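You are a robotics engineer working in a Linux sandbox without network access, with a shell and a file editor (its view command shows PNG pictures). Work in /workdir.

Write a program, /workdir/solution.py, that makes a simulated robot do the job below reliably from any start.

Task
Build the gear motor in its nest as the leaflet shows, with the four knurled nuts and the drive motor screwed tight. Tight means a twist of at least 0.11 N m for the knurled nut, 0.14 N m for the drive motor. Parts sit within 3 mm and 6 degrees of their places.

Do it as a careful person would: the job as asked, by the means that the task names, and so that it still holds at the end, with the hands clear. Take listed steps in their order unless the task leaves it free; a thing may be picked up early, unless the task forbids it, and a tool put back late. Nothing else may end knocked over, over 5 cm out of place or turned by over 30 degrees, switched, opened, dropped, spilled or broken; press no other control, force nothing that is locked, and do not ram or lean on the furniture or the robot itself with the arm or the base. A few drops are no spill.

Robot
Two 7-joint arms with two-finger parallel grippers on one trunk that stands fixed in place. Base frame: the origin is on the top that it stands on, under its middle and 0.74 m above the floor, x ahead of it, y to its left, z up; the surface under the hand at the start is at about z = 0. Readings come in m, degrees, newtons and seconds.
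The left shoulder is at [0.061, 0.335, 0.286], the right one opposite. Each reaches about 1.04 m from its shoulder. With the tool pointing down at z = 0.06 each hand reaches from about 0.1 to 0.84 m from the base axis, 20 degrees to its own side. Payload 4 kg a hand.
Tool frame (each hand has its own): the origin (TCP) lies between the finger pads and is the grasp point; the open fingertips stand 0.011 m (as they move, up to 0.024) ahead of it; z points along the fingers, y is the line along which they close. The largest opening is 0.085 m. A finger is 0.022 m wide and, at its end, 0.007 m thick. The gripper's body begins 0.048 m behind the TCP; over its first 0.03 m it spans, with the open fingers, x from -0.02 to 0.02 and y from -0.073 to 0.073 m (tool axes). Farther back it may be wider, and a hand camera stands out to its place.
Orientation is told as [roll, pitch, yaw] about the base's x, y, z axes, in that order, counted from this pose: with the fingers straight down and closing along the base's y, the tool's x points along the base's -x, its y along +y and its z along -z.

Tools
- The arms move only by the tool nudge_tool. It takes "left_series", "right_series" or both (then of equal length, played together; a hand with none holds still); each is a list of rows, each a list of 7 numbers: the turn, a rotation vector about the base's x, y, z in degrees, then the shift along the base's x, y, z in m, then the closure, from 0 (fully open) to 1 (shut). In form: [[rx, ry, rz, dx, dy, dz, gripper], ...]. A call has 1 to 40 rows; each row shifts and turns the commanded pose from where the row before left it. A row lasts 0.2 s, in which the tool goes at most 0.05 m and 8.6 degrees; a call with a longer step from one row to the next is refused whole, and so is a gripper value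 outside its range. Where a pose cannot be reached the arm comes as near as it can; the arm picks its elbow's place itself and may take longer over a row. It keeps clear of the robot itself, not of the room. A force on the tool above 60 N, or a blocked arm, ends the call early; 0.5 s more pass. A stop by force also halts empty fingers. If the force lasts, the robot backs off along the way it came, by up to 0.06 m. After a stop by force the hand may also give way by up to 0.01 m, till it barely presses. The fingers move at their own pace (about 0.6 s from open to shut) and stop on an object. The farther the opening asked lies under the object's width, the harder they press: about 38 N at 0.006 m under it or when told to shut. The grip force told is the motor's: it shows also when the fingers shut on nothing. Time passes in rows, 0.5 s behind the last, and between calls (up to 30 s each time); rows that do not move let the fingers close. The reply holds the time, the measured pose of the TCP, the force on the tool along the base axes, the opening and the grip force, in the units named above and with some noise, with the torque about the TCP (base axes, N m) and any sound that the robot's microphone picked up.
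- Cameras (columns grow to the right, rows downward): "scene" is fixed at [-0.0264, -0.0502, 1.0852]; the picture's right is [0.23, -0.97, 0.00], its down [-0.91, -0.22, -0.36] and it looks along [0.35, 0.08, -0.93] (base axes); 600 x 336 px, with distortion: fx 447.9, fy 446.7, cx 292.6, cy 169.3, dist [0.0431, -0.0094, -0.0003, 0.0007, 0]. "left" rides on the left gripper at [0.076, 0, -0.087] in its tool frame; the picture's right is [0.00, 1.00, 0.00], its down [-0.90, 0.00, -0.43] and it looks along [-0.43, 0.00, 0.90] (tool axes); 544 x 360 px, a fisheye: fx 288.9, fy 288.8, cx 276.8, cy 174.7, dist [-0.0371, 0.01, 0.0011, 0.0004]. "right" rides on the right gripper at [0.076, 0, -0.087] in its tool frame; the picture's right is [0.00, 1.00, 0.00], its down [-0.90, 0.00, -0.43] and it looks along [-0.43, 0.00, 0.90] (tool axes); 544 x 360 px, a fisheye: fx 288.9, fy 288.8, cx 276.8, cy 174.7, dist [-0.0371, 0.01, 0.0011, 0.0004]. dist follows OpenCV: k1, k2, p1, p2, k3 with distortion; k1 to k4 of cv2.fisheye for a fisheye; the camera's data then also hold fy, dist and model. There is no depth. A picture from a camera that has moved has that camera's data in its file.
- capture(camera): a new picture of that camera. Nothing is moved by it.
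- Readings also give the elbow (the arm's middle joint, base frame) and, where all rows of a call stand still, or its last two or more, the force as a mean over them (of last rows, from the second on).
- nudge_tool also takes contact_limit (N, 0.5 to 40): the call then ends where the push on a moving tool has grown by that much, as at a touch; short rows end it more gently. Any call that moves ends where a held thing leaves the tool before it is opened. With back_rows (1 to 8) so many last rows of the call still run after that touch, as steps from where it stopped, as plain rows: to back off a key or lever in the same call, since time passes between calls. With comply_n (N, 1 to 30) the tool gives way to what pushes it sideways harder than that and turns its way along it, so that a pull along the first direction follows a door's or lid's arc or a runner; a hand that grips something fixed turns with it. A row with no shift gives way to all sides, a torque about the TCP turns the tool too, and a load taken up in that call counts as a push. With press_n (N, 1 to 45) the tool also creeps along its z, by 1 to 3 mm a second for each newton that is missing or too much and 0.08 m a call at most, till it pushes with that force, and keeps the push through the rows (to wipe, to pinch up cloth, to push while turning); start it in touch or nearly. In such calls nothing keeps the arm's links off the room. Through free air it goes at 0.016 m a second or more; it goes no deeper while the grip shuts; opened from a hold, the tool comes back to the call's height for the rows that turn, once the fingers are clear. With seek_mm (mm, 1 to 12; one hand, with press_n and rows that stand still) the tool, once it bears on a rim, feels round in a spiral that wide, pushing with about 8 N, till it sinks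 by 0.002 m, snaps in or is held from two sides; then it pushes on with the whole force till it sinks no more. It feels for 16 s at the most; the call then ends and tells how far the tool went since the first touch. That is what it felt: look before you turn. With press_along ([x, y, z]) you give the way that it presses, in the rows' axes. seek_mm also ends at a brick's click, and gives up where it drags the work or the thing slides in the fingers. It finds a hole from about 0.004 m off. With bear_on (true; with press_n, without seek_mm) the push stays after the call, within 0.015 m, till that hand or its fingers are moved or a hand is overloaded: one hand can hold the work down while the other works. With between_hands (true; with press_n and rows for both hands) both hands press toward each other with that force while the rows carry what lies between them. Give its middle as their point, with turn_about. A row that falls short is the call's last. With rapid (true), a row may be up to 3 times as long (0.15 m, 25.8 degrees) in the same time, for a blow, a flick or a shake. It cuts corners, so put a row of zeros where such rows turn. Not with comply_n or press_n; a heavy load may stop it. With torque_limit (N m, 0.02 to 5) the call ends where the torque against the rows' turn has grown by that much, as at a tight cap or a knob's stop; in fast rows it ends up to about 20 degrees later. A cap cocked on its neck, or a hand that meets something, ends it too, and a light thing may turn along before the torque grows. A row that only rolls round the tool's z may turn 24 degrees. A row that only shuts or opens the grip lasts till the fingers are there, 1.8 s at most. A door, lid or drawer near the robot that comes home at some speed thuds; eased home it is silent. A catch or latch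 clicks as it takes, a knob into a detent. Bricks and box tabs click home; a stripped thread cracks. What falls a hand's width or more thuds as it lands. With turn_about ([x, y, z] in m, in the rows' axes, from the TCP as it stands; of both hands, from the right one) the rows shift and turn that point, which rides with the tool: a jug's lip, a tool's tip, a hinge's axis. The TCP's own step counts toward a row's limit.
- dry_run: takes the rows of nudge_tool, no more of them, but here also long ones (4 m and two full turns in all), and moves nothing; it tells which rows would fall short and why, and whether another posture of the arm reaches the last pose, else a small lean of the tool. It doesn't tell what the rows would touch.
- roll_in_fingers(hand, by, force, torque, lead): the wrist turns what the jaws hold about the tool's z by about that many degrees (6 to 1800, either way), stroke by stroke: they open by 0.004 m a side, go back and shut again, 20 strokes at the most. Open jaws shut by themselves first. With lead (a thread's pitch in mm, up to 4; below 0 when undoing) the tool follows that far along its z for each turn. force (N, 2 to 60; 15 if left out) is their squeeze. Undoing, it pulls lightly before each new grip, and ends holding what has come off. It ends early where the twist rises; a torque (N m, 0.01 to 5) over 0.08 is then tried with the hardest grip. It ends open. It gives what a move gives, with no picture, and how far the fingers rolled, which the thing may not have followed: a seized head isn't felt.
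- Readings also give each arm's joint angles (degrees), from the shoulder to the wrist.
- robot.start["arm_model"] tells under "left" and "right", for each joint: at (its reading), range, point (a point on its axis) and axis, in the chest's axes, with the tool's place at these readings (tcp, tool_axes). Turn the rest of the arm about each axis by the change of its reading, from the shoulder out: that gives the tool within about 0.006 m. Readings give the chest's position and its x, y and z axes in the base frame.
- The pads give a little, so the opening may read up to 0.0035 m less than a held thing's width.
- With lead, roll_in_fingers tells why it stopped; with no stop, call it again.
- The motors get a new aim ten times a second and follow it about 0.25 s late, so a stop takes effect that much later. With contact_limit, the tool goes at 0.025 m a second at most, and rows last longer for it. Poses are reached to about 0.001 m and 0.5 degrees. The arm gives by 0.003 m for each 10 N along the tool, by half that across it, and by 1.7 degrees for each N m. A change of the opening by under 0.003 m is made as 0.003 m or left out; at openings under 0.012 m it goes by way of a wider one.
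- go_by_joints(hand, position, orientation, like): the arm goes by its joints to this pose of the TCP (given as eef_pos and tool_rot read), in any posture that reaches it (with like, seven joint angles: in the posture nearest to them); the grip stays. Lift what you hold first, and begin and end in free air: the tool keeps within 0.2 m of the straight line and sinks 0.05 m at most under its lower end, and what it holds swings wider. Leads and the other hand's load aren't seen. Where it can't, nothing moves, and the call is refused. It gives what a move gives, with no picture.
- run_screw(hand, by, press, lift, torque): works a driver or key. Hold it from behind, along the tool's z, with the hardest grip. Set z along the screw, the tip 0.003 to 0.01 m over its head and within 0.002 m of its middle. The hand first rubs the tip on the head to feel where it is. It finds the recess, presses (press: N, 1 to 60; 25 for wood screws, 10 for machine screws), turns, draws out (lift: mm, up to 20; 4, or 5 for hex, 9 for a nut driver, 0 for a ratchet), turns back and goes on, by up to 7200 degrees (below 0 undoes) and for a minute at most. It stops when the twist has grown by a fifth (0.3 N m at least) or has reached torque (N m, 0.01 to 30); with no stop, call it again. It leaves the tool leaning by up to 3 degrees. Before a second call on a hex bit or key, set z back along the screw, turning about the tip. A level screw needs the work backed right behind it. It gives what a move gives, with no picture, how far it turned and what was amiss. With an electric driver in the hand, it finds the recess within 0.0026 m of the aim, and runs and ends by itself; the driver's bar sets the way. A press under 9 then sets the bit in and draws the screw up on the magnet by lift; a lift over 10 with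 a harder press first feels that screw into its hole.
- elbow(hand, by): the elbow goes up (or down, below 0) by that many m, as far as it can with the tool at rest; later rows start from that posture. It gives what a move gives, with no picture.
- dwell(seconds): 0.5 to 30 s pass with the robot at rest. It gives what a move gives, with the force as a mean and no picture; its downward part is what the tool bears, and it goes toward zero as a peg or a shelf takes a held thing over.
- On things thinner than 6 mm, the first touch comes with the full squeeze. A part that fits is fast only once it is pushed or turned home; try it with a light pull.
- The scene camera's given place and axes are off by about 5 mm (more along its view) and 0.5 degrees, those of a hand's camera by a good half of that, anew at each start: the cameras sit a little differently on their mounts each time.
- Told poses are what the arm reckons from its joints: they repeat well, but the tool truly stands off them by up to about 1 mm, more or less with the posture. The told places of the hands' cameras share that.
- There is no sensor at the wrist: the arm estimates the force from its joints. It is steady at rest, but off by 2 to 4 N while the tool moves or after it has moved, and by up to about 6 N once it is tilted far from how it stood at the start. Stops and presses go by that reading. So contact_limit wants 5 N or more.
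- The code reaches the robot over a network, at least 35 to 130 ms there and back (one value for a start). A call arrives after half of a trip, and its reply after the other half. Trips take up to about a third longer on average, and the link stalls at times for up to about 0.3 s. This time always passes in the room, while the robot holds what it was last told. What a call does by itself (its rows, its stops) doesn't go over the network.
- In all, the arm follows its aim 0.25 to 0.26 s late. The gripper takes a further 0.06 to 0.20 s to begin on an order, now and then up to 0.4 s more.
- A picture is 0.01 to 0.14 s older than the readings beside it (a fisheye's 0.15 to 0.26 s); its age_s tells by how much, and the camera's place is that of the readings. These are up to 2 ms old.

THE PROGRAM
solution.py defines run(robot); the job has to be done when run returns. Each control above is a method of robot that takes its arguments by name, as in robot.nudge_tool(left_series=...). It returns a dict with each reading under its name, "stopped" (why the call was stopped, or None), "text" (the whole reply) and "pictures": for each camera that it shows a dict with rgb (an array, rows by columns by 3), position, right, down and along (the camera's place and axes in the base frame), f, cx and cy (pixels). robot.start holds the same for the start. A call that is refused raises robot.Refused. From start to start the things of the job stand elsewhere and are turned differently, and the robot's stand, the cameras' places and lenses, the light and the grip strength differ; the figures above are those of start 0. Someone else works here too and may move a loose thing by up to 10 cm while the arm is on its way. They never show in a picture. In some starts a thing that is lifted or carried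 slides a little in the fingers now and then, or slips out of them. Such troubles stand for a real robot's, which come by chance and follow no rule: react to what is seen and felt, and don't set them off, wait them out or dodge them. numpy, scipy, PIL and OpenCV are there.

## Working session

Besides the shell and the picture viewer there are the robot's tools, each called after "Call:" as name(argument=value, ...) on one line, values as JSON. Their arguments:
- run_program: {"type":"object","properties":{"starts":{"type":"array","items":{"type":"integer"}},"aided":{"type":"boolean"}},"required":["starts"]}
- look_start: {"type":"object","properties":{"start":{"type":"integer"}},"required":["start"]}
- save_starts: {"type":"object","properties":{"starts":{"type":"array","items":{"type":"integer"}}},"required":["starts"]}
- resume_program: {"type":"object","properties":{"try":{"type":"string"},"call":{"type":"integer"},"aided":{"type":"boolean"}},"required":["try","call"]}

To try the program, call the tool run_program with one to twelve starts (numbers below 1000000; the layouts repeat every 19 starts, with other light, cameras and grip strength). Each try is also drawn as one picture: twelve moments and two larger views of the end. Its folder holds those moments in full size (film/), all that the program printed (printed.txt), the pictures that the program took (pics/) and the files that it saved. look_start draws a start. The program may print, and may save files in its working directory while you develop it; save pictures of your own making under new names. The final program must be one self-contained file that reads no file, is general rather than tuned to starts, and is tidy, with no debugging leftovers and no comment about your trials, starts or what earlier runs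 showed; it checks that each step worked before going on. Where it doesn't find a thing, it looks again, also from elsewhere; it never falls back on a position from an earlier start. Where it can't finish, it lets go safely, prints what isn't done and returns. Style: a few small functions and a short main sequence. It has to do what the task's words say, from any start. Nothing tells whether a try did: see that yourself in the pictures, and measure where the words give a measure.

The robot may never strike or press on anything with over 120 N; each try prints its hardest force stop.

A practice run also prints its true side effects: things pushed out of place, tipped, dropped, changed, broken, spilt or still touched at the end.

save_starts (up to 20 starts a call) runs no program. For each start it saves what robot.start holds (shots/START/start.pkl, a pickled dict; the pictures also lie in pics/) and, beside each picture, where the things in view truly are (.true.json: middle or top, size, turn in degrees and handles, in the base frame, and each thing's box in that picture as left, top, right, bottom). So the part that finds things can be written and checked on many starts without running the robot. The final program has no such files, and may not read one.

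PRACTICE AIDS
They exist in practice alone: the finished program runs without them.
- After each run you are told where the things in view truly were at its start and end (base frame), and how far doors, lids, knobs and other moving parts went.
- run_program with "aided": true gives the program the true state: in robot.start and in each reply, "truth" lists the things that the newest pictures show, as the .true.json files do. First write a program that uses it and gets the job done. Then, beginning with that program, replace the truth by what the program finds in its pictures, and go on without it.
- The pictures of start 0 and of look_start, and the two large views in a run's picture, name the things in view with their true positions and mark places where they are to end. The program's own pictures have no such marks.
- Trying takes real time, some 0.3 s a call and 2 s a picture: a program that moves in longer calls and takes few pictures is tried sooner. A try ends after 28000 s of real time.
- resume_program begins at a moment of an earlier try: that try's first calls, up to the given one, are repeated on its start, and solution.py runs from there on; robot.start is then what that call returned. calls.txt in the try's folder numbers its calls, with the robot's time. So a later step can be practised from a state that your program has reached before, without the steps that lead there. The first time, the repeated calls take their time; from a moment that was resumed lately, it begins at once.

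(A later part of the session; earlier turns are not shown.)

```bash
cd /workdir && ls && cat build.sh && wc -l p1.py p2.py && cat p1.py
```

```text
__pycache__
build.sh
bushtail.py
devtail.py
mon.py
montage.py
off.py
old
p1.py
p2.py
pics
replay_tail.py
runs
shots
solution.py
start0
t_26.py
t_a.py
t_b.py
t_c.py
t_det.py
t_e.py
t_f.py
t_g.py
t_h.py
t_held.py
t_insp.py
t_mem.py
t_mv.py
t_plan.py
t_r.py
t_reach.py
t_s.py
t_s2.py
t_s3.py
t_s4.py
t_tr.py
t_why.py
t_x.py
t_y.py
t_z.py
truth.py
v
vl.py
#!/bin/sh
cat p1.py p2.py > solution.py
if [ "$1" != final ]; then cat devtail.py >> solution.py; echo "STOP_AFTER = ${1:-99}" >> solution.py; fi
python -m py_compile solution.py
  567 p1.py
  799 p2.py
 1366 total
"""Builds the gear motor in its nest, step by step as the leaflet shows.

Lengths are in mm, angles in degrees, poses are 4x4 matrices. A hand's pose has z pointing away from
the fingers, y along the line on which they close and its camera toward -x. A part's pose lies in the
middle of its top face.
"""
from collections import namedtuple
from contextlib import suppress
from dataclasses import dataclass
from functools import cached_property, lru_cache
from itertools import islice

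import cv2
import numpy as np
from numpy.linalg import inv, norm
from scipy.ndimage import gaussian_filter1d
from scipy.spatial.distance import cdist
from scipy.spatial.transform import Rotation


class Trouble(Exception):
    """A step did not work and can be tried again."""


class Failure(Exception):
    """The job cannot go on."""


# ---------------------------------------------------------------- geometry

def wrap(angle, period=360.0):
    return (angle + period / 2) % period - period / 2


def heading(angle):
    return np.array([np.cos(np.radians(angle)), np.sin(np.radians(angle))])


def direction(vector):
    return np.degrees(np.arctan2(vector[1], vector[0]))


def pose(position=(0, 0, 0), yaw=0.0, tilt=0.0, roll=0.0):
    T = np.eye(4)
    T[:3, :3] = Rotation.from_euler('xyz', [roll, tilt, yaw], degrees=True).as_matrix()
    T[:3, 3] = position
    return T


def raised(T, height):
    return pose((0, 0, height)) @ T


def yaw_of(T):
    return direction((T[1, 1], -T[0, 1]))


def tilt_of(T):
    return direction((T[2, 2], -T[2, 0]))


def upright(T):
    return T[2, 2] > 0.99


def apply(T, points):
    return np.asarray(points) @ T[:3, :3].T + T[:3, 3]


def difference(goal, now):
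    """The turn and the shift that lead from one pose to another, as in a row."""
    turn = Rotation.from_matrix(goal[:3, :3] @ now[:3, :3].T).as_rotvec(degrees=True)
    return np.r_[turn, goal[:3, 3] - now[:3, 3]]


# ---------------------------------------------------------------- the parts
# An outline has a row for each edge point: place, outward normal, tangent, and 1 if it is lighter
# outside, -1 if it is darker, 0 if either may be.

def circle(radius, z=0.0, at=(0, 0), n=32, lighter=0):
    normals = heading(np.arange(n) * 360 / n).T
    return np.array([[*(at + radius * a), z, *a, 0, -a[1], a[0], 0, lighter] for a in normals])


def square(half, z=0.0, n=10, lighter=0):
    side = np.array([[half, u * half, z, 1, 0, 0, 0, 1, 0, lighter] for u in np.linspace(-0.8, 0.8, n)])
    return np.vstack([moved(side, pose(yaw=a)) for a in (0, 90, 180, 270)])


def moved(outline, T):
    return np.c_[apply(T, outline[:, :3]), outline[:, 3:6] @ T[:3, :3].T, outline[:, 6:9] @ T[:3, :3].T, outline[:, 9]]


class Solid(namedtuple('Solid', 'radius top bottom at square', defaults=((0, 0), False))):
    """An upright cylinder or square block."""

    def rims(self):
        return np.vstack([square(self.radius, z) if self.square else circle(self.radius, z, self.at, int(2.6 * self.radius))
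                          for z in (self.top, self.bottom)])

    def flanks(self, eye):
        side = heading(direction(eye) + 90)
        return [[*(self.at + self.radius * normal), z, *normal, 0, 0, 0, 1, 0] for normal in (side, -side)
                for z in np.arange(self.bottom + 1, self.top, 2) if not self.square]

    def contains(self, points):
        across = norm(points[..., :2] - self.at, np.inf if self.square else 2, axis=-1)
        return (across < self.radius - 0.2) & (points[..., 2] < self.top - 0.2) & (points[..., 2] > self.bottom + 0.2)


@dataclass(frozen=True, eq=False)
class Part:
    name: str
    kind: str
    colour: str
    outline: np.ndarray  # of its top face
    solids: list         # the widest first
    hole: float          # radius of the hole in its middle
    rests: tuple = (0,)  # the tilts at which it can lie on the bench
    bite: float = 0      # how far the fingertips reach below its top face
    seat: float = 0      # top face above the nest's floor when it is home
    entry: float = 0     # height above home at which it first meets the other parts
    guided: float = 0    # height above home below which it is in, and may be let go
    proud: float = 0     # height above home to which the fingers bring it
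    racked: float = 0    # foot above the bench while it waits in the rack
    tall: float = 0      # studs or pins above its top face
    pitch: float = 0
    torque: float = 0

    @property
    def square(self):
        return self.solids[0].square

    @property
    def width(self):
        return 2 * self.solids[0].radius

    @property
    def radius(self):
        return self.width / 2 * (2 ** 0.5 if self.square else 1)

    @property
    def length(self):
        return -min(solid.bottom for solid in self.solids)

    @property
    def waist(self):
        """The point at which it is taken when it lies."""
        return np.array([0, 0, max(self.solids[0].bottom / 2, -14)])

    @cached_property
    def rims(self):
        return np.vstack([solid.rims() for solid in self.solids])

    def resting(self, place, yaw=0, tilt=0):
        """Its pose on the bench, with the waist over this place."""
        T = pose((0, 0, 0), yaw, tilt)
        lowest = min(apply(T, self.rims[:, :3])[:, 2].min(), self.tall * T[2, 2])
        return pose((*(place - apply(T, self.waist)[:2]), -lowest)) @ T

    def contour(self, eye):
        """The edges that are seen from this point, given in the part's frame."""
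        outline = np.vstack([self.rims, *[row for solid in self.solids for row in solid.flanks(eye)]])
        rays = outline[:, None, :3] + np.arange(1, 60, 1.5)[:, None] * eye / norm(eye)
        return outline[~np.any([solid.contains(rays).any(1) for solid in self.solids], 0)]


def turned(*steps):
    """The solids of a round part, from the radius and length of each step."""
    levels = -np.cumsum([0, *[length for _, length in steps]])
    return [Solid(radius, top, bottom) for (radius, _), top, bottom in zip(steps, levels, levels[1:])]


def block(width, length):
    return [Solid(width / 2, 0, -length, square=True)]


STUDS = np.array([(22, 22), (-22, -22), (22, -22), (-22, 22)])
PINS = 13 * heading(np.array([60, 180, 300])).T
STUD_TOP = 71
PEDESTAL = (50, 62, 8)  # half length, half width and height of the plate that the nest stands on
RACK = (60, -215)       # its middle, from the nest

BOLT_HOLES = np.vstack([circle(2.3, at=stud, n=12, lighter=1) for stud in STUDS])
RING = np.vstack([square(28), circle(21.7), BOLT_HOLES])
PLANET = np.vstack([circle(8), circle(2, n=16, lighter=1)])
NEST_HOLE = circle(7.8, n=64, lighter=1)

NEST = Part('nest', 'nest', 'white', np.vstack([square(39.1, 3.6, 6, -1), square(28.5, 3.6, 6), NEST_HOLE]),
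            block(78, 32), hole=7.8)
FLANGE = Part('output flange', 'flange', 'steel', np.vstack([square(28), circle(8, lighter=1)]),
              block(56, 16) + [Solid(2, 55, 0, stud) for stud in STUDS],
              hole=8, rests=(0, 90, 180), bite=9, seat=16, entry=5, guided=2, tall=55)
BUSH = Part('bronze bush', 'bush', 'gold', np.vstack([circle(11), circle(4.2, n=20, lighter=1)]), turned((11, 6), (8, 12)),
            hole=4.2, rests=(0, 75, 90, 180), bite=5, seat=22, entry=13)
OUTPUT_CARRIER = Part('output carrier', 'carrier', 'steel', circle(18.2, n=48), turned((19, 4.5), (4, 39)),
                      hole=0, rests=(0, 68.5, 141.5, 180), bite=6, seat=27, entry=39, guided=30, tall=9.5)
BRASS_PLANET = Part('brass planet gear', 'planet', 'gold', PLANET, turned((8, 10)),
                    hole=2, rests=(0, 90), bite=4.5, seat=37.3, entry=10, guided=8.3, proud=6.5)
GREY_RING = Part('grey ring gear', 'frame', 'steel', RING, block(56, 23),
                 hole=21.7, rests=(0, 90), bite=16, seat=39, entry=55, guided=40)
BLACK_CARRIER = Part('black carrier', 'carrier', 'black', circle(19, n=48), turned((19, 4), (5.5, 10)),
                     hole=0, rests=(0, 36, 141.5, 180), bite=3.2, seat=43.2, entry=11, guided=2.5, racked=36.6, tall=9.5)
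WHITE_PLANET = Part('white planet gear', 'planet', 'white', PLANET, turned((8, 10)),
                    hole=2, rests=(0, 90), bite=4.5, seat=53.4, entry=10, guided=8.3, proud=6.5)
BLACK_RING = Part('black ring gear', 'frame', 'black', RING, block(56, 16),
                  hole=21.7, rests=(0, 90), bite=12, seat=55, entry=32, guided=12)
PLATE = Part('motor plate', 'frame', 'blue', np.vstack([square(28), circle(8.4, 1.7, lighter=1), BOLT_HOLES]), block(56, 9),
             hole=8.4, bite=7, seat=64, entry=16, guided=3.5)
NUT = Part('knurled nut', 'screw', 'red', np.vstack([circle(7.3), circle(2, n=16, lighter=1)]), turned((7.5, 14)),
           hole=2, rests=(0, 90), bite=9.5, seat=78, entry=7, guided=5.6, proud=4.3, pitch=0.7, torque=0.18)
MOTOR = Part('drive motor', 'screw', 'black', circle(14, n=48), turned((14, 38), (8, 7), (5, 14)),
             hole=0, rests=(90,), bite=20, seat=104, entry=21, guided=5.5, proud=3.5, racked=24, tall=2,
             pitch=1.0, torque=0.25)

MIDDLE = (0, 0)
LEAFLET = [(FLANGE, MIDDLE), (BUSH, MIDDLE), (OUTPUT_CARRIER, MIDDLE),
           *[(BRASS_PLANET, pin) for pin in PINS], (GREY_RING, MIDDLE), (BLACK_CARRIER, MIDDLE),
           *[(WHITE_PLANET, pin) for pin in PINS], (BLACK_RING, MIDDLE), (PLATE, MIDDLE),
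           *[(NUT, stud) for stud in STUDS], (MOTOR, MIDDLE)]


# ---------------------------------------------------------------- pictures

CAMERA_MOUNT = pose((-76, 0, 87), tilt=-25.5) @ pose(yaw=90, roll=180)


@lru_cache
def unhidden(shape):
    """The pixels of a hand camera that the open gripper and the lens's rim leave free."""
    rows, columns = np.indices(shape)
    x, y = columns - shape[1] / 2 - 5, rows - shape[0] / 2 + 5
    free = (np.hypot(x, y) < 285) & ((y < 37) | ((abs(x) < 85) & (y < 160)))
    return cv2.erode(free.astype(np.float32), np.ones((7, 7)), borderValue=0)


class View:
    """A picture from a hand's camera."""

    def __init__(self, picture, arm):
        self.arm, self.hand = arm, arm.pose
        self.focal = np.array([picture['f'], picture['fy']])
        self.centre = np.array([picture['cx'], picture['cy']])
        self.distortion = [*picture['dist'][::-1], 1]
        self.rgb = cv2.GaussianBlur(picture['rgb'].astype(np.float32), (0, 0), 0.7)

    @property
    def camera(self):
        return self.hand @ self.arm.mount

    @cached_property
    def colours(self):
        """Masks of the parts' colours, 0 to 255; the green mat tells the cast and the strength of the light."""
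        log = np.log(self.rgb + 8)
        u, v = log[..., 1] - log[..., 0], log[..., 1] - log[..., 2]
        green = (u > 0.3) & (u < 0.85) & (v > 0.1) & (v < 0.55)
        if green.sum() < 500:
            raise Trouble('the bench is not in view')
        u, v = u - np.median(u[green]) + 0.56, v - np.median(v[green]) + 0.31
        light = self.rgb.max(2) / np.median(self.rgb[green, 1])
        red = (u < -0.3) & (v < 0.25 - 0.3 * u)
        gold = (v - 0.55 * u > 0.25) & (v > 0.2) & (u < 0.25) & ~red
        grey = (u < 0.28) & ~red & ~gold
        gold &= self.rgb[..., 0] > 0.6 * cv2.dilate(self.rgb[..., 0] * gold, np.ones((13, 13)))
        masks = dict(mat=(u > 0.28) & (v > 0.05) & (v < 0.6), red=red, gold=gold, blue=(v < -0.2) & (u > 0.3),
                     white=grey & (light > 0.75), steel=grey * np.clip(0.3 + light, 0, 1),
                     black=grey * np.clip(2.4 - 2 * light, 0, 1))
        return {name: (255 * mask).astype(np.uint8) for name, mask in masks.items()}

    def project(self, points):
        q = apply(inv(self.camera), points)
        r = np.maximum(np.hypot(q[..., 0], q[..., 1]), 1e-9)
        angle = np.arctan2(r, q[..., 2])
        bent = angle * np.polyval(self.distortion, np.minimum(angle, 1.3) ** 2)
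        return q[..., :2] * (bent / r)[..., None] * self.focal + self.centre

    def sample(self, pixels, image=None):
        method = cv2.INTER_CUBIC if image is None else cv2.INTER_LINEAR
        return cv2.remap(self.rgb if image is None else image, pixels.astype(np.float32), None, method)

    def edges(self, outline, reach):
        """For each point of the outline the strongest edge within reach: its pixel, normal and weight."""
        points, normals = outline[:, :3], outline[:, 3:6]
        pixels = self.project(points)
        along = self.project(points + 0.1 * outline[:, 6:9]) - pixels
        along /= norm(along, axis=1, keepdims=True) + 1e-12
        across = along[:, ::-1] * [1, -1]
        across *= np.sign(((self.project(points + 0.1 * normals) - pixels) * across).sum(1))[:, None]
        steps = np.arange(-reach - 1, reach + 1.01, 0.25)
        line = pixels[:, None] + steps[:, None] * across[:, None]
        profile = sum(self.sample(line + k * along[:, None]) for k in (-0.7, 0, 0.7)) / 3
        change = profile[:, 4:] - profile[:, :-4]
        slope = norm(change, axis=2) * (change.sum(2) * outline[:, 9:] >= 0)
        k, i = np.arange(len(pixels)), slope[:, 2:-2].argmax(1) + 2
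        before, peak, after = slope[k, i - 2], slope[k, i], slope[k, i + 2]
        finer = np.clip(0.25 * (before - after) / np.minimum(before - 2 * peak + after, -1e-6), -0.5, 0.5)
        weight = (peak >= np.maximum(before, after)) * np.clip((peak - 3) / 10, 0, 1)
        return pixels + (steps[i + 2] + finer)[:, None] * across, across, weight


def solve(views, outlines, place, spread, reaches):
    """Find the unknowns x at whose pose place(x) each view's outline lies on edges; also the share that does."""
    x = np.zeros(len(spread))
    for reach in reaches:
        found = [view.edges(moved(outline, place(x * spread)), reach) for view, outline in zip(views, outlines)]
        strength = np.concatenate([edge[2] for edge in found])

        def misfit(x):
            T = place(x * spread)
            return np.concatenate([((view.project(apply(T, outline[:, :3])) - pixels) * normals).sum(1)
                                   for view, outline, (pixels, normals, _) in zip(views, outlines, found)])
        for _ in range(4):
            r = misfit(x)
            J = np.stack([(misfit(x + d) - r) / 1e-3 for d in 1e-3 * np.eye(len(x))], 1)
            w = strength / (1 + (r / (0.3 * reach)) ** 2)
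            x -= np.linalg.solve(J.T @ (w[:, None] * J) + np.eye(len(x)), J.T @ (w * r) + x)
    return x * spread, np.mean((strength > 0.1) & (abs(misfit(x)) < 0.8))


def fit(views, outlines, guess, spread):
    """The pose near a guess that suits the views; spread says how far x, y, z, yaw and tilt may be off."""
    def place(x):
        return pose(guess[:3, 3] + x[:3], yaw_of(guess) + x[3], tilt_of(guess) + x[4])
    x, quality = solve(views, outlines, place, spread, (4, 2.5, 1.5, 1.5))
    return place(x), quality


def sharpest(views, outlines, T, shifts, blur=0.6):
    """T, shifted so that the pictures have most contrast across the outlines; and that contrast."""
    score = 0
    for view, outline in zip(views, outlines):
        outline = moved(outline, T)
        inner, outer = (view.sample(view.project(outline[:, :3] + s * outline[:, 3:6] + shifts[:, None])) for s in (-blur, blur))
        contrast = norm(outer - inner, axis=-1) * ((outer - inner).sum(-1) * outline[:, 9] >= 0)
        score += np.sqrt(np.minimum(contrast, 50)).mean(1)
    return pose(shifts[score.argmax()]) @ T, score.max()


def sideways(reach, step):
    steps = np.arange(-reach // step, reach // step + 1) * step
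    return np.array([(x, y, 0) for x in steps for y in steps if np.hypot(x, y) <= reach])


def upward(low, high):
    return np.outer(np.arange(low, high, 0.25), (0, 0, 1))


def make_out(views, part, place):
    """How the part lies on the bench near this place, if it may have fallen over; and how well that fits."""
    def contours(T):
        return [part.contour(apply(inv(T), view.camera[:3, 3])) for view in views]
    results = []
    for tilt in part.rests:
        poses = [part.resting(place, yaw, tilt) for yaw in range(0, 360 if tilt % 180 else 90 if part.square else 1, 12)]
        guesses = [sharpest(views, contours(T), T, sideways(18, 2), 1.5) for T in poses]
        for T, _ in sorted(guesses, key=lambda guess: -guess[1])[:3]:
            free = tilt % 180 > 0
            for _ in range(2):
                T, quality = fit(views, contours(T), T, (3, 3, 0, 6 * (free or part.square), 0.1 * free))
            results.append((T, quality))
    return max(results, key=lambda result: result[1])


def pin_yaw(views, T):
    """The direction of a carrier's pins: where all three show an upright edge on either side."""
    ring = 13 * heading(np.arange(0, 360, 0.25)).T
    points = np.array([[(*p, z) for z in np.arange(1.5, 9.1, 0.75)] for p in ring]) + T[:3, 3]
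    score = 0
    for view in views:
        side = np.cross(points - view.camera[:3, 3], [0, 0, 1])
        side /= norm(side, axis=-1, keepdims=True)
        a, b, c, d = (view.sample(view.project(points + s * side)) for s in (-2.15, -1.35, 1.35, 2.15))
        score += np.sqrt(norm(a - b, axis=-1) * norm(c - d, axis=-1)).mean(1).reshape(3, -1).sum(0)
    return gaussian_filter1d(score, 6, mode='wrap').argmax() / 4


# ---------------------------------------------------------------- the bench, as a map

CELL = 2
COLUMNS = np.array([(60, 330), (60, -330), (0, 0)])  # where the two arms and the mast stand on the bench
GRID = np.dstack(np.meshgrid(np.arange(-140, 1060, CELL), np.arange(-680, 680, CELL), indexing='ij'))
OFF_ROBOT = np.min([norm(GRID - column, axis=-1) for column in COLUMNS], 0)
LEVELS = (2, 5, 8, 11, 15, 19, 24, 30, 37, 45, 54, 64, 76, 90, 110, 135, 165, 200, 240, 280)


def cells(points):
    index = np.round((np.asarray(points)[..., :2] - GRID[0, 0]) / CELL).astype(int)
    return tuple(np.moveaxis(np.clip(index, 0, np.array(GRID.shape[:2]) - 1), -1, 0))


def distances(place):
    return norm(GRID - place, axis=-1)


def covered(points, margin):
    """The cells under the convex hull of these points."""
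    hull = cv2.convexHull(np.transpose(cells(points)[::-1]).astype(np.int32))
    return grown(cv2.fillConvexPoly(np.zeros(GRID.shape[:2], np.uint8), hull, 1), margin) > 0


def footprint(part, T, margin):
    return covered(apply(T, part.rims[:, :3]), margin)


def grown(image, radius):
    size = 2 * int(radius / CELL) + 1
    return cv2.dilate(image.astype(np.float32), cv2.getStructuringElement(cv2.MORPH_ELLIPSE, (size, size)))


def depth_inside(mask):
    return CELL * cv2.distanceTransform(np.pad(mask, 1).astype(np.uint8), cv2.DIST_L2, 5)[1:-1, 1:-1]


def band(image, inner, outer):
    """The mean over a ring round each cell."""
    n = int(outer / CELL) + 1
    r = CELL * np.hypot(*np.mgrid[-n:n + 1, -n:n + 1])
    kernel = np.clip(np.minimum(r - inner, outer - r) / CELL + 0.5, 0, 1)
    return cv2.filter2D(image, -1, kernel / kernel.sum())


def from_above(views, z, *colours):
    """Maps of these colours at height z, from 0 to 1; steep views count most."""
    def strip(places):
        points = np.dstack([places, np.full(places.shape[:2], z)])
        total, weights = 0, 1e-4
        for view in views:
            pixels, ray = view.project(points), view.camera[:3, 3] - points
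            weight = view.sample(pixels, unhidden(view.rgb.shape[:2])) * (ray[..., 2] / norm(ray, axis=-1)) ** 8
            total = total + weight * np.array([view.sample(pixels, view.colours[c]) for c in colours])
            weights = weights + weight
        return (total / weights / 255).astype(np.float32)
    return np.concatenate([strip(places) for places in np.array_split(GRID, 15)], axis=1)


def likeness(views, part, z):
    """For each cell, how much it looks like the middle of the part's top face at height z; and its colour."""
    colour, mat = from_above(views, z, part.colour, 'mat')
    score = band(colour, part.hole + 1 if part.hole > 2 else -2, part.width / 2 - 1.5)
    score -= band(colour, part.radius + 2.5, part.radius + 6.5)
    if part.hole > 2:
        score -= band(colour, -2, 0.7 * part.hole) * (1 if part.hole > 20 else 0.3)
    return score * np.minimum(1, 0.3 + 2 * band(mat, part.radius + 6, part.radius + 36)), colour


def best_place(part, z, score, colour):
    """The rough pose of the part at the best cell; a square's yaw comes from its corners."""
    T = pose((*GRID[np.unravel_index(score.argmax(), score.shape)], z))
    if not part.square:
        return T
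    corners = abs(distances(T[:2, 3]) / (part.width / 2) - 1.2) < 0.2
    angles = np.radians(direction((GRID[corners] - T[:2, 3]).T))
    return T @ pose(yaw=np.angle((colour[corners] * np.exp(4j * angles)).sum(), deg=True) / 4 - 45)


class Bench:
    """What a round of pictures tells: where the mat is, how high things stand on it, where parts may be."""

    def __init__(self, views):
        self.views = views
        self.mat = from_above(views, 0, 'mat')[0] > 0.5
        _, labels, stats, _ = cv2.connectedComponentsWithStats(cv2.erode(self.mat.astype(np.uint8), None))
        hull = cv2.convexHull(cv2.findNonZero((labels == 1 + stats[1:, 4].argmax()).astype(np.uint8)))
        self.inland = depth_inside(cv2.fillConvexPoly(np.zeros(self.mat.shape, np.uint8), hull, 1))
        self.likeness = {}
        self.fixed = np.zeros(self.mat.shape, np.float32)  # heights of the nest, built up, and of its plate
        self.rack = np.zeros(self.mat.shape, bool)

    @cached_property
    def searched(self):
        return (self.inland > 20) & (self.heights < 120)

    @cached_property
    def heights(self):
        """Space is free where some picture shows the mat through it."""
        heights = np.zeros(self.mat.shape, np.float32)
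        for z, above in zip(LEVELS, LEVELS[1:]):
            supported = grown(heights >= z, 16) > 0 if z > LEVELS[0] else True
            possible = supported & (self.inland > min(10 + 0.7 * z, 100)) & (OFF_ROBOT > (150 if z > 50 else 0))
            points = np.c_[GRID[possible], np.full(possible.sum(), z)]
            seen = np.zeros(len(points))
            for view in self.views:
                rows, columns = view.rgb.shape[:2]
                u, v = np.clip(np.round(view.project(points)), 0, [columns - 1, rows - 1]).astype(int).T
                shown = unhidden((rows, columns))[v, u]
                filled = shown * view.colours['mat'][v, u] == 0
                points, seen = points[filled], (seen + shown)[filled]
            heights[cells(points[seen >= 2])] = above
        return heights

    def reserve(self, nest):
        """Put the nest into the map as it is known to be."""
        x, y = np.moveaxis((GRID - nest[:2, 3]) @ nest[:2, :2], -1, 0)
        out = np.maximum(abs(x), abs(y))
        plate = (abs(x) < PEDESTAL[0]) & (abs(y) < PEDESTAL[1])
        self.fixed[:] = np.select([out < 30, out < 40, plate], [NEST.length + STUD_TOP, NEST.length + 4, PEDESTAL[2]])
        self.rack = (abs(x - RACK[0]) < 16) & (abs(y - RACK[1]) < 110)
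        self.heights[plate] = 0
        self.searched &= out > 40

    def find(self, part, count=1, fringe=False):
        """The likeliest poses of the part, standing upright in the rack or on the mat, or else on the mat's fringe."""
        top = part.racked + part.length
        if part not in self.likeness:
            self.likeness[part] = likeness(self.views, part, top)
        score, colour = self.likeness[part]
        zone = self.searched & ((self.inland <= 45) == fringe) & (~self.rack | (part.racked > 0))
        score, found = score * zone, []
        while len(found) < count and score.max() > 0.25:
            T = best_place(part, top, score, colour)
            found.append(raised(T, self.fixed[cells(T[:3, 3])]))
            score[footprint(part, T, 4)] = 0
        return found

    def stock(self, parts):
        """Where these parts stand."""
        return [(part, T) for part in set(parts) for T in self.find(part, parts.count(part))]

    def strays(self, part, others, bare):
        """The places of things that may be the part lying down; first those where the mat was bare before."""
        colour, mat = from_above(self.views, 10, part.colour, 'mat')
        things = (mat < 0.3) & (self.inland > 45) & (OFF_ROBOT > 75) & (grown(self.fixed + self.rack, 4) == 0)
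        for other, T in self.stock([other for other in others if other is not part]):
            things &= ~footprint(other, T, 6)
        places = []
        for mask in (things & (depth_inside(bare) > 8), things):
            count, labels = cv2.connectedComponents(grown(mask, 4).astype(np.uint8))
            patches = [mask & (labels == i) for i in range(1, count)]
            for patch in sorted(patches, key=lambda patch: -colour[patch].sum()):
                size, place = patch.sum() * (CELL / part.width) ** 2, GRID[patch].mean(0)
                alike = 0.1 < size < 3 and 0 < self.heights[patch].max() < 100 and colour[patch].mean() > 0.2
                if alike and all(norm(place - other) > 15 for other in places):
                    places.append(place)
        return places

    def take(self, part, T):
        self.heights[footprint(part, T, 4 if upright(T) else 10)] = 0
        self.searched &= ~footprint(part, T, 0)

    def put(self, part, T):
        top = max(apply(T, part.rims[:, :3])[:, 2].max(), T[2, 3] + part.tall * T[2, 2])
        np.maximum(self.heights, top * footprint(part, T, 0), out=self.heights)

    def edge_room(self, balls):
        """How far these balls stay inside the mat's edges, beyond which there may be a wall."""
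        return (self.inland[cells(balls)] - balls[:, 3]).min()

    def lift(self, points):
        """How far these points have to rise to pass over everything."""
        return (grown(np.maximum(self.heights, self.fixed), 10)[cells(points)] + 10 - points[..., 2]).max()

    def room(self, part, T):
        """A function that tells how much room, up to 10 mm, some points have among the part's neighbours."""
        heights = np.maximum(np.where(footprint(part, T, 3 if upright(T) else 10), 0, self.heights), self.fixed)
        maps = np.array([grown(heights, radius) for radius in (0, 2, 4, 6, 8)])

        def measure(points):
            gaps = (points[:, 2] - maps[(slice(None), *cells(points))]).min(1)
            return 2 * (gaps > 0.5).sum() + 0.2 * min(gaps[0], 0)
        return measure

    def free_places(self, near):
        """Places with bare mat all round, the nearest first."""
        room = depth_inside(self.mat & (self.heights + self.fixed + self.rack == 0))[::10, ::10].ravel()
        places = GRID[::10, ::10].reshape(-1, 2)
        cost = norm(places - near, axis=1) - 8 * np.minimum(room, 85)
        return [places[i] for i in cost.argsort() if room[i] > 50]
```

```bash
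cd /workdir && sed -n 1,420p p2.py
```

```text
# ---------------------------------------------------------------- the arms

UPPER_ARM, FOREARM, HAND, SHOULDER_HEIGHT = 420.8, 314.3, 310.0, 286.0
REACH = 718  # from the shoulder to the wrist
OPEN = 85
HIGH = 330
HAND_BALLS = np.array([(0, 0, 10, 25), (0, 50, 60, 25), (0, -50, 60, 25), (-78, 0, 92, 30),
                       *[(0, 0, z, 47) for z in (105, 150, 200, 255, HAND)]])


def tip_length(width):
    """How far the fingertips stand ahead of the grasp point."""
    return np.sqrt(57.5 ** 2 - (width / 2 - 5.7) ** 2) - 33.5


@lru_cache
def hand_points(opening):
    """Points on the undersides of the fingers, links, palm and camera."""
    y, z = opening / 2, -tip_length(opening)
    faces = [(-11, 11, y, y + 8, z), (-8, 8, y + 8, y + 13, z + 6), (-11, 11, y, y + 13, z + 20),
             (-20, 20, 0, y + 26, z + 38), (-20, 20, 0, 73, 48), (-38, 38, 0, 38, 77), (-100, -42, 0, 25, 72),
             (-47, 47, 0, 47, 150), (-47, 47, 0, 47, 230)]
    return np.array([(a, side * b, height) for x0, x1, y0, y1, height in faces for side in (1, -1)
                     for a in np.linspace(x0, x1, int((x1 - x0) / 5) + 2)
                     for b in np.linspace(y0, y1, int((y1 - y0) / 5) + 2)])


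def hand_balls(T):
    return np.c_[apply(T, HAND_BALLS[:, :3]), HAND_BALLS[:, 3]]


def rod(start, end, radius):
    return np.linspace((*start, radius), (*end, radius), int(norm(np.subtract(end, start)) / 30) + 2)


def gap(balls, others):
    return (cdist(balls[:, :3], others[:, :3]) - balls[:, 3:] - others[:, 3]).min()


STAND = np.vstack([rod((*COLUMNS[0], 0), (*COLUMNS[0], SHOULDER_HEIGHT), 48),
                   rod((*COLUMNS[1], 0), (*COLUMNS[1], SHOULDER_HEIGHT), 48),
                   rod((*COLUMNS[2], 0), (*COLUMNS[2], 40), 52), rod((*COLUMNS[2], 0), (*COLUMNS[2], 900), 30)])


class Arm:
    def __init__(self, robot, side, readings):
        self.robot, self.side, self.readings = robot, side, readings
        self.inward = -1 if side == 'left' else 1
        self.shoulder = np.array([*COLUMNS[int(side == 'right')], SHOULDER_HEIGHT])
        self.rest = self.posed(300, 5 * self.inward, 420)
        self.mount = CAMERA_MOUNT
        self.nest = None
        self.closure = 0.0

    @property
    def pose(self):
        roll, pitch, yaw = self.readings[self.side + '_tool_rot']
        return pose(1000 * np.array(self.readings[self.side + '_eef_pos']), yaw, pitch, roll)

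    @property
    def width(self):
        return 1000 * self.readings[self.side + '_width']

    def polar(self, T):
        """The wrist's radius and bearing from the shoulder, and the hand's height, twist and tilt."""
        wrist = apply(T, (0, 0, HAND)) - self.shoulder
        bearing = direction(wrist)
        return np.array([norm(wrist[:2]), bearing, T[2, 3], wrap(yaw_of(T) - bearing - 180), tilt_of(T)])

    def posed(self, radius, bearing, z, twist=0, tilt=0):
        T = pose((0, 0, z), bearing + 180 + twist, tilt)
        radius = min(radius, np.sqrt(REACH ** 2 - (z + HAND * T[2, 2] - SHOULDER_HEIGHT) ** 2))
        T[:2, 3] = self.shoulder[:2] + radius * heading(bearing) - HAND * T[:2, 2]
        return T

    def twist(self, T):
        return self.polar(T)[3]

    def above(self, point, twist):
        return pose(point, direction(point[:2] - self.shoulder[:2]) + 180 + twist)

    def links(self, T):
        """Balls that fill the upper arm, the forearm and the hand, with the elbow up."""
        wrist = apply(T, (0, 0, HAND))
        span = norm(wrist - self.shoulder)
        along = (wrist - self.shoulder) / span
        up = np.array([0, 0, 1]) - along[2] * along
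        ahead = (span ** 2 + UPPER_ARM ** 2 - FOREARM ** 2) / (2 * span)
        elbow = self.shoulder + ahead * along + np.sqrt(max(UPPER_ARM ** 2 - ahead ** 2, 0)) * up / norm(up)
        return rod(self.shoulder, elbow, 48), rod(elbow, wrist, 45), hand_balls(T)

    def margin(self, T, obstacles):
        """How far the arm stays from the ends of its reach, from itself and from these balls."""
        span = norm(apply(T, (0, 0, HAND)) - self.shoulder)
        if not 250 < span < REACH or abs(self.twist(T)) > 140:
            return -100
        upper, fore, hand = self.links(T)
        return min(span - 240, 725 - span, gap(hand, upper), gap(np.vstack([fore, hand]), obstacles))

    def call(self, control, **arguments):
        try:
            reply = getattr(self.robot, control)(**arguments)
        except self.robot.Refused as refusal:
            raise Trouble(refusal) from refusal
        self.readings.update(reply)
        return reply

    def rows(self, steps):
        return {self.side + '_series': [[*map(float, s[:3]), *map(float, s[3:] / 1000), self.closure]
                                        for s in np.array(steps)]}

    def play(self, steps, **options):
        """Run these steps; says whether they were stopped."""
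        return any(self.call('nudge_tool', **self.rows(steps[i:i + 40]), **options)['stopped']
                   for i in range(0, len(steps), 40))

    def reaches(self, goals):
        goals = goals[::-1 - len(goals) // 20][::-1]
        steps = [difference(b, a) for a, b in zip([self.pose, *goals], goals)]
        return 'fall short' not in self.robot.dry_run(**self.rows(steps))['text']

    def go(self, *goals):
        steps = []
        for a, b in zip([self.pose, *goals], goals):
            d = difference(b, a)
            n = int(max(norm(d[:3]) / 8.4, norm(d[3:]) / 45)) + 1
            steps += [d / n] * n
        stopped = self.play(steps)
        miss = difference(goals[-1], self.pose)
        if stopped or norm(miss[:3]) > 4 or norm(miss[3:]) > 10:
            raise Trouble(f'the {self.side} hand did not get where it was sent')

    def rise(self, z):
        start = self.polar(self.pose)
        if start[2] < z - 3:
            self.go(*self.leg(start, np.r_[start[:2], z, start[3:]]))

    def draw_up(self):
        """Draw a part slowly and straight out of the nest or the rack."""
        self.go(*[raised(self.pose, z) for z in range(5, 75, 5)])

    def settle(self, goal, within=0.25):
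        """Bring the hand finely to a pose; each correction rides on a small hop that frees the joints."""
        for _ in range(10):
            d = difference(goal, self.pose)
            turned = abs(d[:3]).max() > 0.32
            if norm(d[3:5]) < within and abs(d[5]) < 0.6 and not turned:
                return
            if norm(d[:3]) > 6 or norm(d[3:]) > 12:
                raise Trouble(f'the {self.side} hand is held up')
            hop = np.array([0, 0, 1.2 * turned, 0, 0, 2.5])
            d[:3] *= turned
            self.play([d * (0.9 if norm(d[3:]) > 1.2 else 0.5) + hop, -hop])

    def lower(self, z, force=6, step=2.5):
        """Go straight down to height z or till something is in the way; gives the height that is left."""
        left = self.pose[2, 3] - z
        for _ in range(6):
            n = int(abs(left) / step) + 1
            stopped = self.play([(0, 0, 0, 0, 0, -left / n)] * n, contact_limit=force)
            before, left = left, self.pose[2, 3] - z
            if not stopped or left < 0.5 or before - left < 0.5:
                break
        return left

    def open_to(self, width):
        closure = float(np.clip(1 - width / OPEN, 0, 1))
        if closure != self.closure:
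            self.closure = closure
            self.play([np.zeros(6)])

    def leg(self, start, end, lag=1):
        """Poses between two sets of polar coordinates; with a lag over 1 the hand twists late."""
        change = end - start
        n = int(max(abs(change) / (35, 3.5, 35, 7.5, 5))) + 1
        return [self.posed(*(start + change * (s, s, s, s ** lag, s))) for s in np.linspace(0, 1, n + 1)[1:]]

    def route(self, goal, z, margin):
        """Poses that swing the hand round the shoulder at height z, twisting where there is most room."""
        start, end = self.polar(self.pose), self.polar(goal)
        up, over = (np.r_[p[:2], max(p[2], z), p[3:]] for p in (start, end))
        swing = max((self.leg(up, over, lag) for lag in (1, 0.3, 3)),
                    key=lambda leg: min(20, *(margin(self, T) for T in leg)))
        return [*self.leg(start, up), *swing, *self.leg(over, end)[:-1], goal]

    def unwind(self, T):
        """Go by the joints to a pose, in the plain posture with the elbow up."""
        self.call('go_by_joints', hand=self.side, position=(T[:3, 3] / 1000).tolist(),
                  orientation=[0, 0, float(yaw_of(T))], like=[float(self.inward * self.polar(T)[1]), 20, 0, 100, 0, 60, 0])

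    def look(self):
        self.call('dwell', seconds=0.5)
        return View(self.robot.capture(camera=self.side)['pictures'][self.side], self)


# ---------------------------------------------------------------- ways to hold a part

# held: the part's pose in the hand; width: what the fingers span; direct: fit to go into the nest so.
Grip = namedtuple('Grip', 'arm part held width direct')

# Tilt of the hand and shift along its x. Only the first holds a part as it has to go in.
LEANS = [(0, 0), (0, 5), (0, -5), (0, 7), (0, -7), (15, -4), (-15, 4), (25, -4), (-25, 4), (35, -4), (-35, 4),
         (45, -5), (55, -7)]
RACK_LEANS = {'carrier': [(0, 0)], 'screw': [(0, 0), (12, 0), (-12, 0), (22, 0), (-22, 0)]}
TILTS = (-37, 56)  # near the bench, with the camera under and over the hand


def in_rack(part, T):
    return upright(T) and T[2, 3] > part.length + 15


def lowest_tips(tilt):
    """The least height of the fingertips' middle at which their corners clear the bench."""
    return 1.5 + 11 * abs(np.sin(np.radians(tilt)))


def next_rest(part, held):
    """The most upright way in which a part that is held so can be laid on the bench."""
    return next((rest for rest in part.rests if TILTS[0] < tilt_of(pose(tilt=rest) @ inv(held)) < TILTS[1]), None)


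def standing_holds(part, T):
    """Ways to take an upright part: the hand's pose, the part's pose in it, the width, direct."""
    sides = [(yaw, part.width, -part.bite) for yaw in range(0, 360, 90 if part.square else 30 if part.tall > 5 else 15)]
    studs = [(yaw, 66, part.tall - 14) for yaw in range(45, 360, 90) if part is FLANGE]
    for yaw, width, tips in sides + studs:
        for tilt, shift in RACK_LEANS[part.kind] if in_rack(part, T) else LEANS:
            z = max(tips, lowest_tips(tilt) - part.length)
            hand = T @ pose(yaw=yaw) @ pose((shift, 0, z), 0, tilt) @ pose((0, 0, tip_length(width)))
            direct = width == part.width and (tilt == shift == 0 or in_rack(part, T))
            if direct or part is not FLANGE or width != part.width:
                yield hand, inv(hand) @ T @ pose(yaw=0 if part.square or part.kind == 'carrier' else yaw), width, direct


def lying_holds(part, T):
    """Ways to take a fallen part, with the fingers closing along the line about which it has to be turned up."""
    waist = apply(T, part.waist)
    for spin in range(0, 360 if T[2, 2] < -0.99 else 1, 90 if part.square else 30):
        for yaw, tilt in [(yaw, tilt) for yaw in (0, 180) for tilt in (-35, -20, 0, 20, 35, 45, 55)]:
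            z = max(waist[2] - 4, lowest_tips(tilt))
            aside = np.clip((z - waist[2] + 2) / np.tan(np.radians(tilt or 90)), -7, 7) if z > waist[2] - 2 else 0
            hand = (pose(waist * (1, 1, 0), yaw_of(T) + spin + yaw) @ pose((-aside, 0, z), 0, tilt)
                    @ pose((0, 0, tip_length(part.width))))
            held = inv(hand) @ T @ pose(yaw=-spin)
            yield hand, held, part.width, part is MOTOR and TILTS[0] < tilt_of(inv(held)) < TILTS[1]


def stud_room(hand, width, nest):
    """How far the fingers stay from the studs that stand beside them."""
    studs = abs(apply(inv(pose(hand[:3, 3], yaw_of(hand))) @ nest, np.c_[STUDS, np.zeros(4)])[:, :2])
    studs = studs[norm(studs, axis=1) > 6]
    return min(norm(np.maximum(studs - (x, width / 2 + y), 0), axis=1).min() for x, y in ((11, 11), (8, 16))) - 2


# ---------------------------------------------------------------- the job

# Wrist radius, inward bearing and tilt of the views of the bench. After the first two, a view is only
# taken where the earlier ones show the mat under the hand.
SURVEY = [(200, 15, 25), (220, 15, 0), (240, -30, 0), (420, -10, 0), (320, -5, 25), (420, 25, 0), (350, 30, 25),
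          (420, 55, 0), (240, 65, 0)]
FAR_SURVEY = [(560, 35, 25), (600, 20, 12), (560, 8, 25)]
OVERLOOK = pose((40, 0, 140))
PECKS = [np.zeros(2), *[r * heading(a + 30 * i) for i, r in enumerate((0.8, 1.5, 2.2)) for a in (0, 180, 60, 240, 120, 300)]]
TRIES = 5


class Job:
    def __init__(self, robot):
        readings = dict(robot.start)
        self.arms = [Arm(robot, side, readings) for side in ('left', 'right')]
        self.steps = list(LEAFLET)
        self.busy = None       # the arm that is not at rest
        self.grip = None       # what it holds
        self.bench = None
        self.bare = None       # where the mat was bare at first
        self.nest = None
        self.slot = None       # where in the rack a part was last taken
        self.body = pose()     # the flange with its studs, relative to the nest
        self.spin = 0          # how far the carrier on top is turned from the leaflet's way

    def wanted(self):
        return [part for part, _ in self.steps]

    # ---- moving about

    def margin(self, arm, T):
        other = self.arms[arm is self.arms[0]]
        margin = arm.margin(T, np.vstack([STAND, *other.links(other.rest)]))
        return min(margin, self.bench.edge_room(hand_balls(T))) if self.bench else margin

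    def use(self, arm):
        if self.busy not in (None, arm):
            self.travel(self.busy, self.busy.rest)
        self.busy = arm

    def route(self, arm, goal):
        """A way to the goal on which the hand and its load pass over everything."""
        if not self.bench:
            return arm.route(goal, 310, self.margin)
        points = hand_points(round(arm.width))[::3]
        if self.grip:
            points = np.vstack([points, apply(self.grip.held, self.grip.part.rims[:, :3])])
        points = np.array([apply(raised(T, -T[2, 3]), points) for T in arm.route(goal, 0, self.margin)])
        return arm.route(goal, min(max(self.bench.lift(points), 100 - points[..., 2].min()), HIGH), self.margin)

    def travel(self, arm, goal):
        self.use(arm)
        arm.go(*self.route(arm, goal))

    def look_from(self, arm, T):
        """A picture from this pose, or from as near above it as there is room."""
        arm.open_to(OPEN)
        self.travel(arm, raised(T, np.clip(self.bench.lift(apply(T, hand_points(OPEN))), 0, 80)) if self.bench else T)
        return arm.look()

    def go_to_rest(self, arm):
        """Rise, and take the resting pose in the plain posture, whatever posture the arm has got into."""
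        with suppress(Trouble):
            arm.rise(HIGH + 20)
        try:
            arm.unwind(arm.rest)
        except Trouble:
            with suppress(Trouble):
                arm.go(*arm.route(arm.rest, HIGH, self.margin))
                arm.unwind(arm.rest)
        if self.busy is arm and norm(difference(arm.rest, arm.pose)) < 20:
            self.busy = None

    # ---- getting to know the bench

    def survey(self):
        self.bench, views = None, []
        for arm in self.arms:
            self.go_to_rest(arm)
        for arm in self.arms:
            for i, (radius, bearing, tilt) in enumerate(SURVEY + FAR_SURVEY):
                T = arm.posed(radius, bearing * arm.inward, 310, 0, tilt)
                if i < 2 or Bench(views).edge_room(hand_balls(T)) > (25 if i < len(SURVEY) else 100):
                    views.append(self.look_from(arm, T))
            rests = [arm.posed(300, bearing * arm.inward, 420) for bearing in (-25, -15, -5)]
            arm.rest = next((T for T in rests if Bench(views).edge_room(hand_balls(T)) > 25), arm.rest)
        self.map(views)

    def map(self, views):
        self.bench = Bench(views)
        if self.nest is not None:
            self.bench.reserve(self.nest)
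            for part, T in self.bench.stock(self.wanted()):
                self.bench.put(part, T)

    def prepare(self):
        """Find the nest, and let each hand learn from it how its camera sits."""
        for _ in range(3):
            with suppress(Trouble):
                self.survey()
                nest = self.rough_nest()
                for arm in self.arms[::-1]:
                    self.calibrate(arm, nest)
                self.nest = self.arms[0].nest
                self.map(self.bench.views)
                self.bare = self.bench.mat
                return
        raise Failure('the nest was not found')

    def rough_nest(self):
        """The nest's pose from the map; its x points the way that has the rack on the right."""
        white = from_above(self.bench.views, 45, 'white')[0]
        poses = [T @ pose(yaw=yaw) for T in self.bench.find(NEST) for yaw in range(0, 360, 90)]
        if not poses:
            raise Trouble('the nest is not in view')

        def whiteness(T, offsets):
            return white[cells(apply(T, [(RACK[0] + x, RACK[1] + y, 0) for x in offsets for y in range(-80, 81, 5)]))].mean()
        return max(poses, key=lambda T: whiteness(T, (-8, 0, 8)) - whiteness(T, (-30, 30)))

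    def calibrate(self, arm, nest):
        views = [self.look_from(arm, arm.above((*nest[:2, 3], z), twist) @ pose((ahead, 0, 0)))
                 for twist, z, ahead in ((0, 180, 0), (-45, 95, 0), (-90, 180, 70), (-130, 95, 0),
                                         (45, 95, 0), (90, 180, 70), (130, 95, 0), (130, 180, 0))]
        arm.nest = raised(nest, self.touch(arm, nest, 20))
        for outline, reaches, turn in ((NEST_HOLE, (12, 8, 4), 0), (NEST.outline, (4, 2, 1.5, 1.5), 3)):
            mount, guess = arm.mount, arm.nest

            def place(x):
                arm.mount = pose(x[:3]) @ mount @ pose((0, 0, 0), *x[3:6])
                arm.nest = guess @ pose((x[6], x[7], 0), x[8])
                return arm.nest
            x, quality = solve(views, [outline] * len(views), place, (3, 3, 3, 0.4, 0.4, 0.4, 5, 5, turn), reaches)
            place(x)
        if quality < 0.5:
            arm.mount = CAMERA_MOUNT
            raise Trouble('what stands there does not look like the nest')

    def touch(self, arm, T, opening, forces=()):
        """How far above T the fingertips meet a surface; one a little too high is pressed with these forces in turn."""
        hand = min((T @ pose((0, 0, tip_length(opening)), yaw) for yaw in range(0, 360, 90)), key=lambda G: abs(arm.twist(G)))
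        arm.open_to(opening)
        self.travel(arm, raised(hand, 60))
        arm.settle(raised(hand, 60), 0.4)
        arm.lower(hand[2, 3] + 14, 10, 5)
        arm.lower(hand[2, 3] - 5, 5, 2)
        for force in forces:
            if 0.8 < arm.pose[2, 3] - hand[2, 3] < 8.5:
                arm.play([np.zeros(6)] * 8, press_n=force)
        height = arm.pose[2, 3] - tip_length(arm.width) - T[2, 3]
        arm.play([(0, 0, 0, 0, 0, 20)] * 4)
        return height

    # ---- finding a part

    def sight(self, grip, hand, T):
        """The exact pose of an upright part near T, seen from far and from near."""
        arm, part = grip.arm, grip.part
        far = self.look_from(arm, hand @ OVERLOOK)
        score, colour = likeness([far], part, T[2, 3])
        score *= distances(T[:2, 3]) < 18
        if score.max() < 0.2:
            raise Trouble('it is not where it was seen')
```

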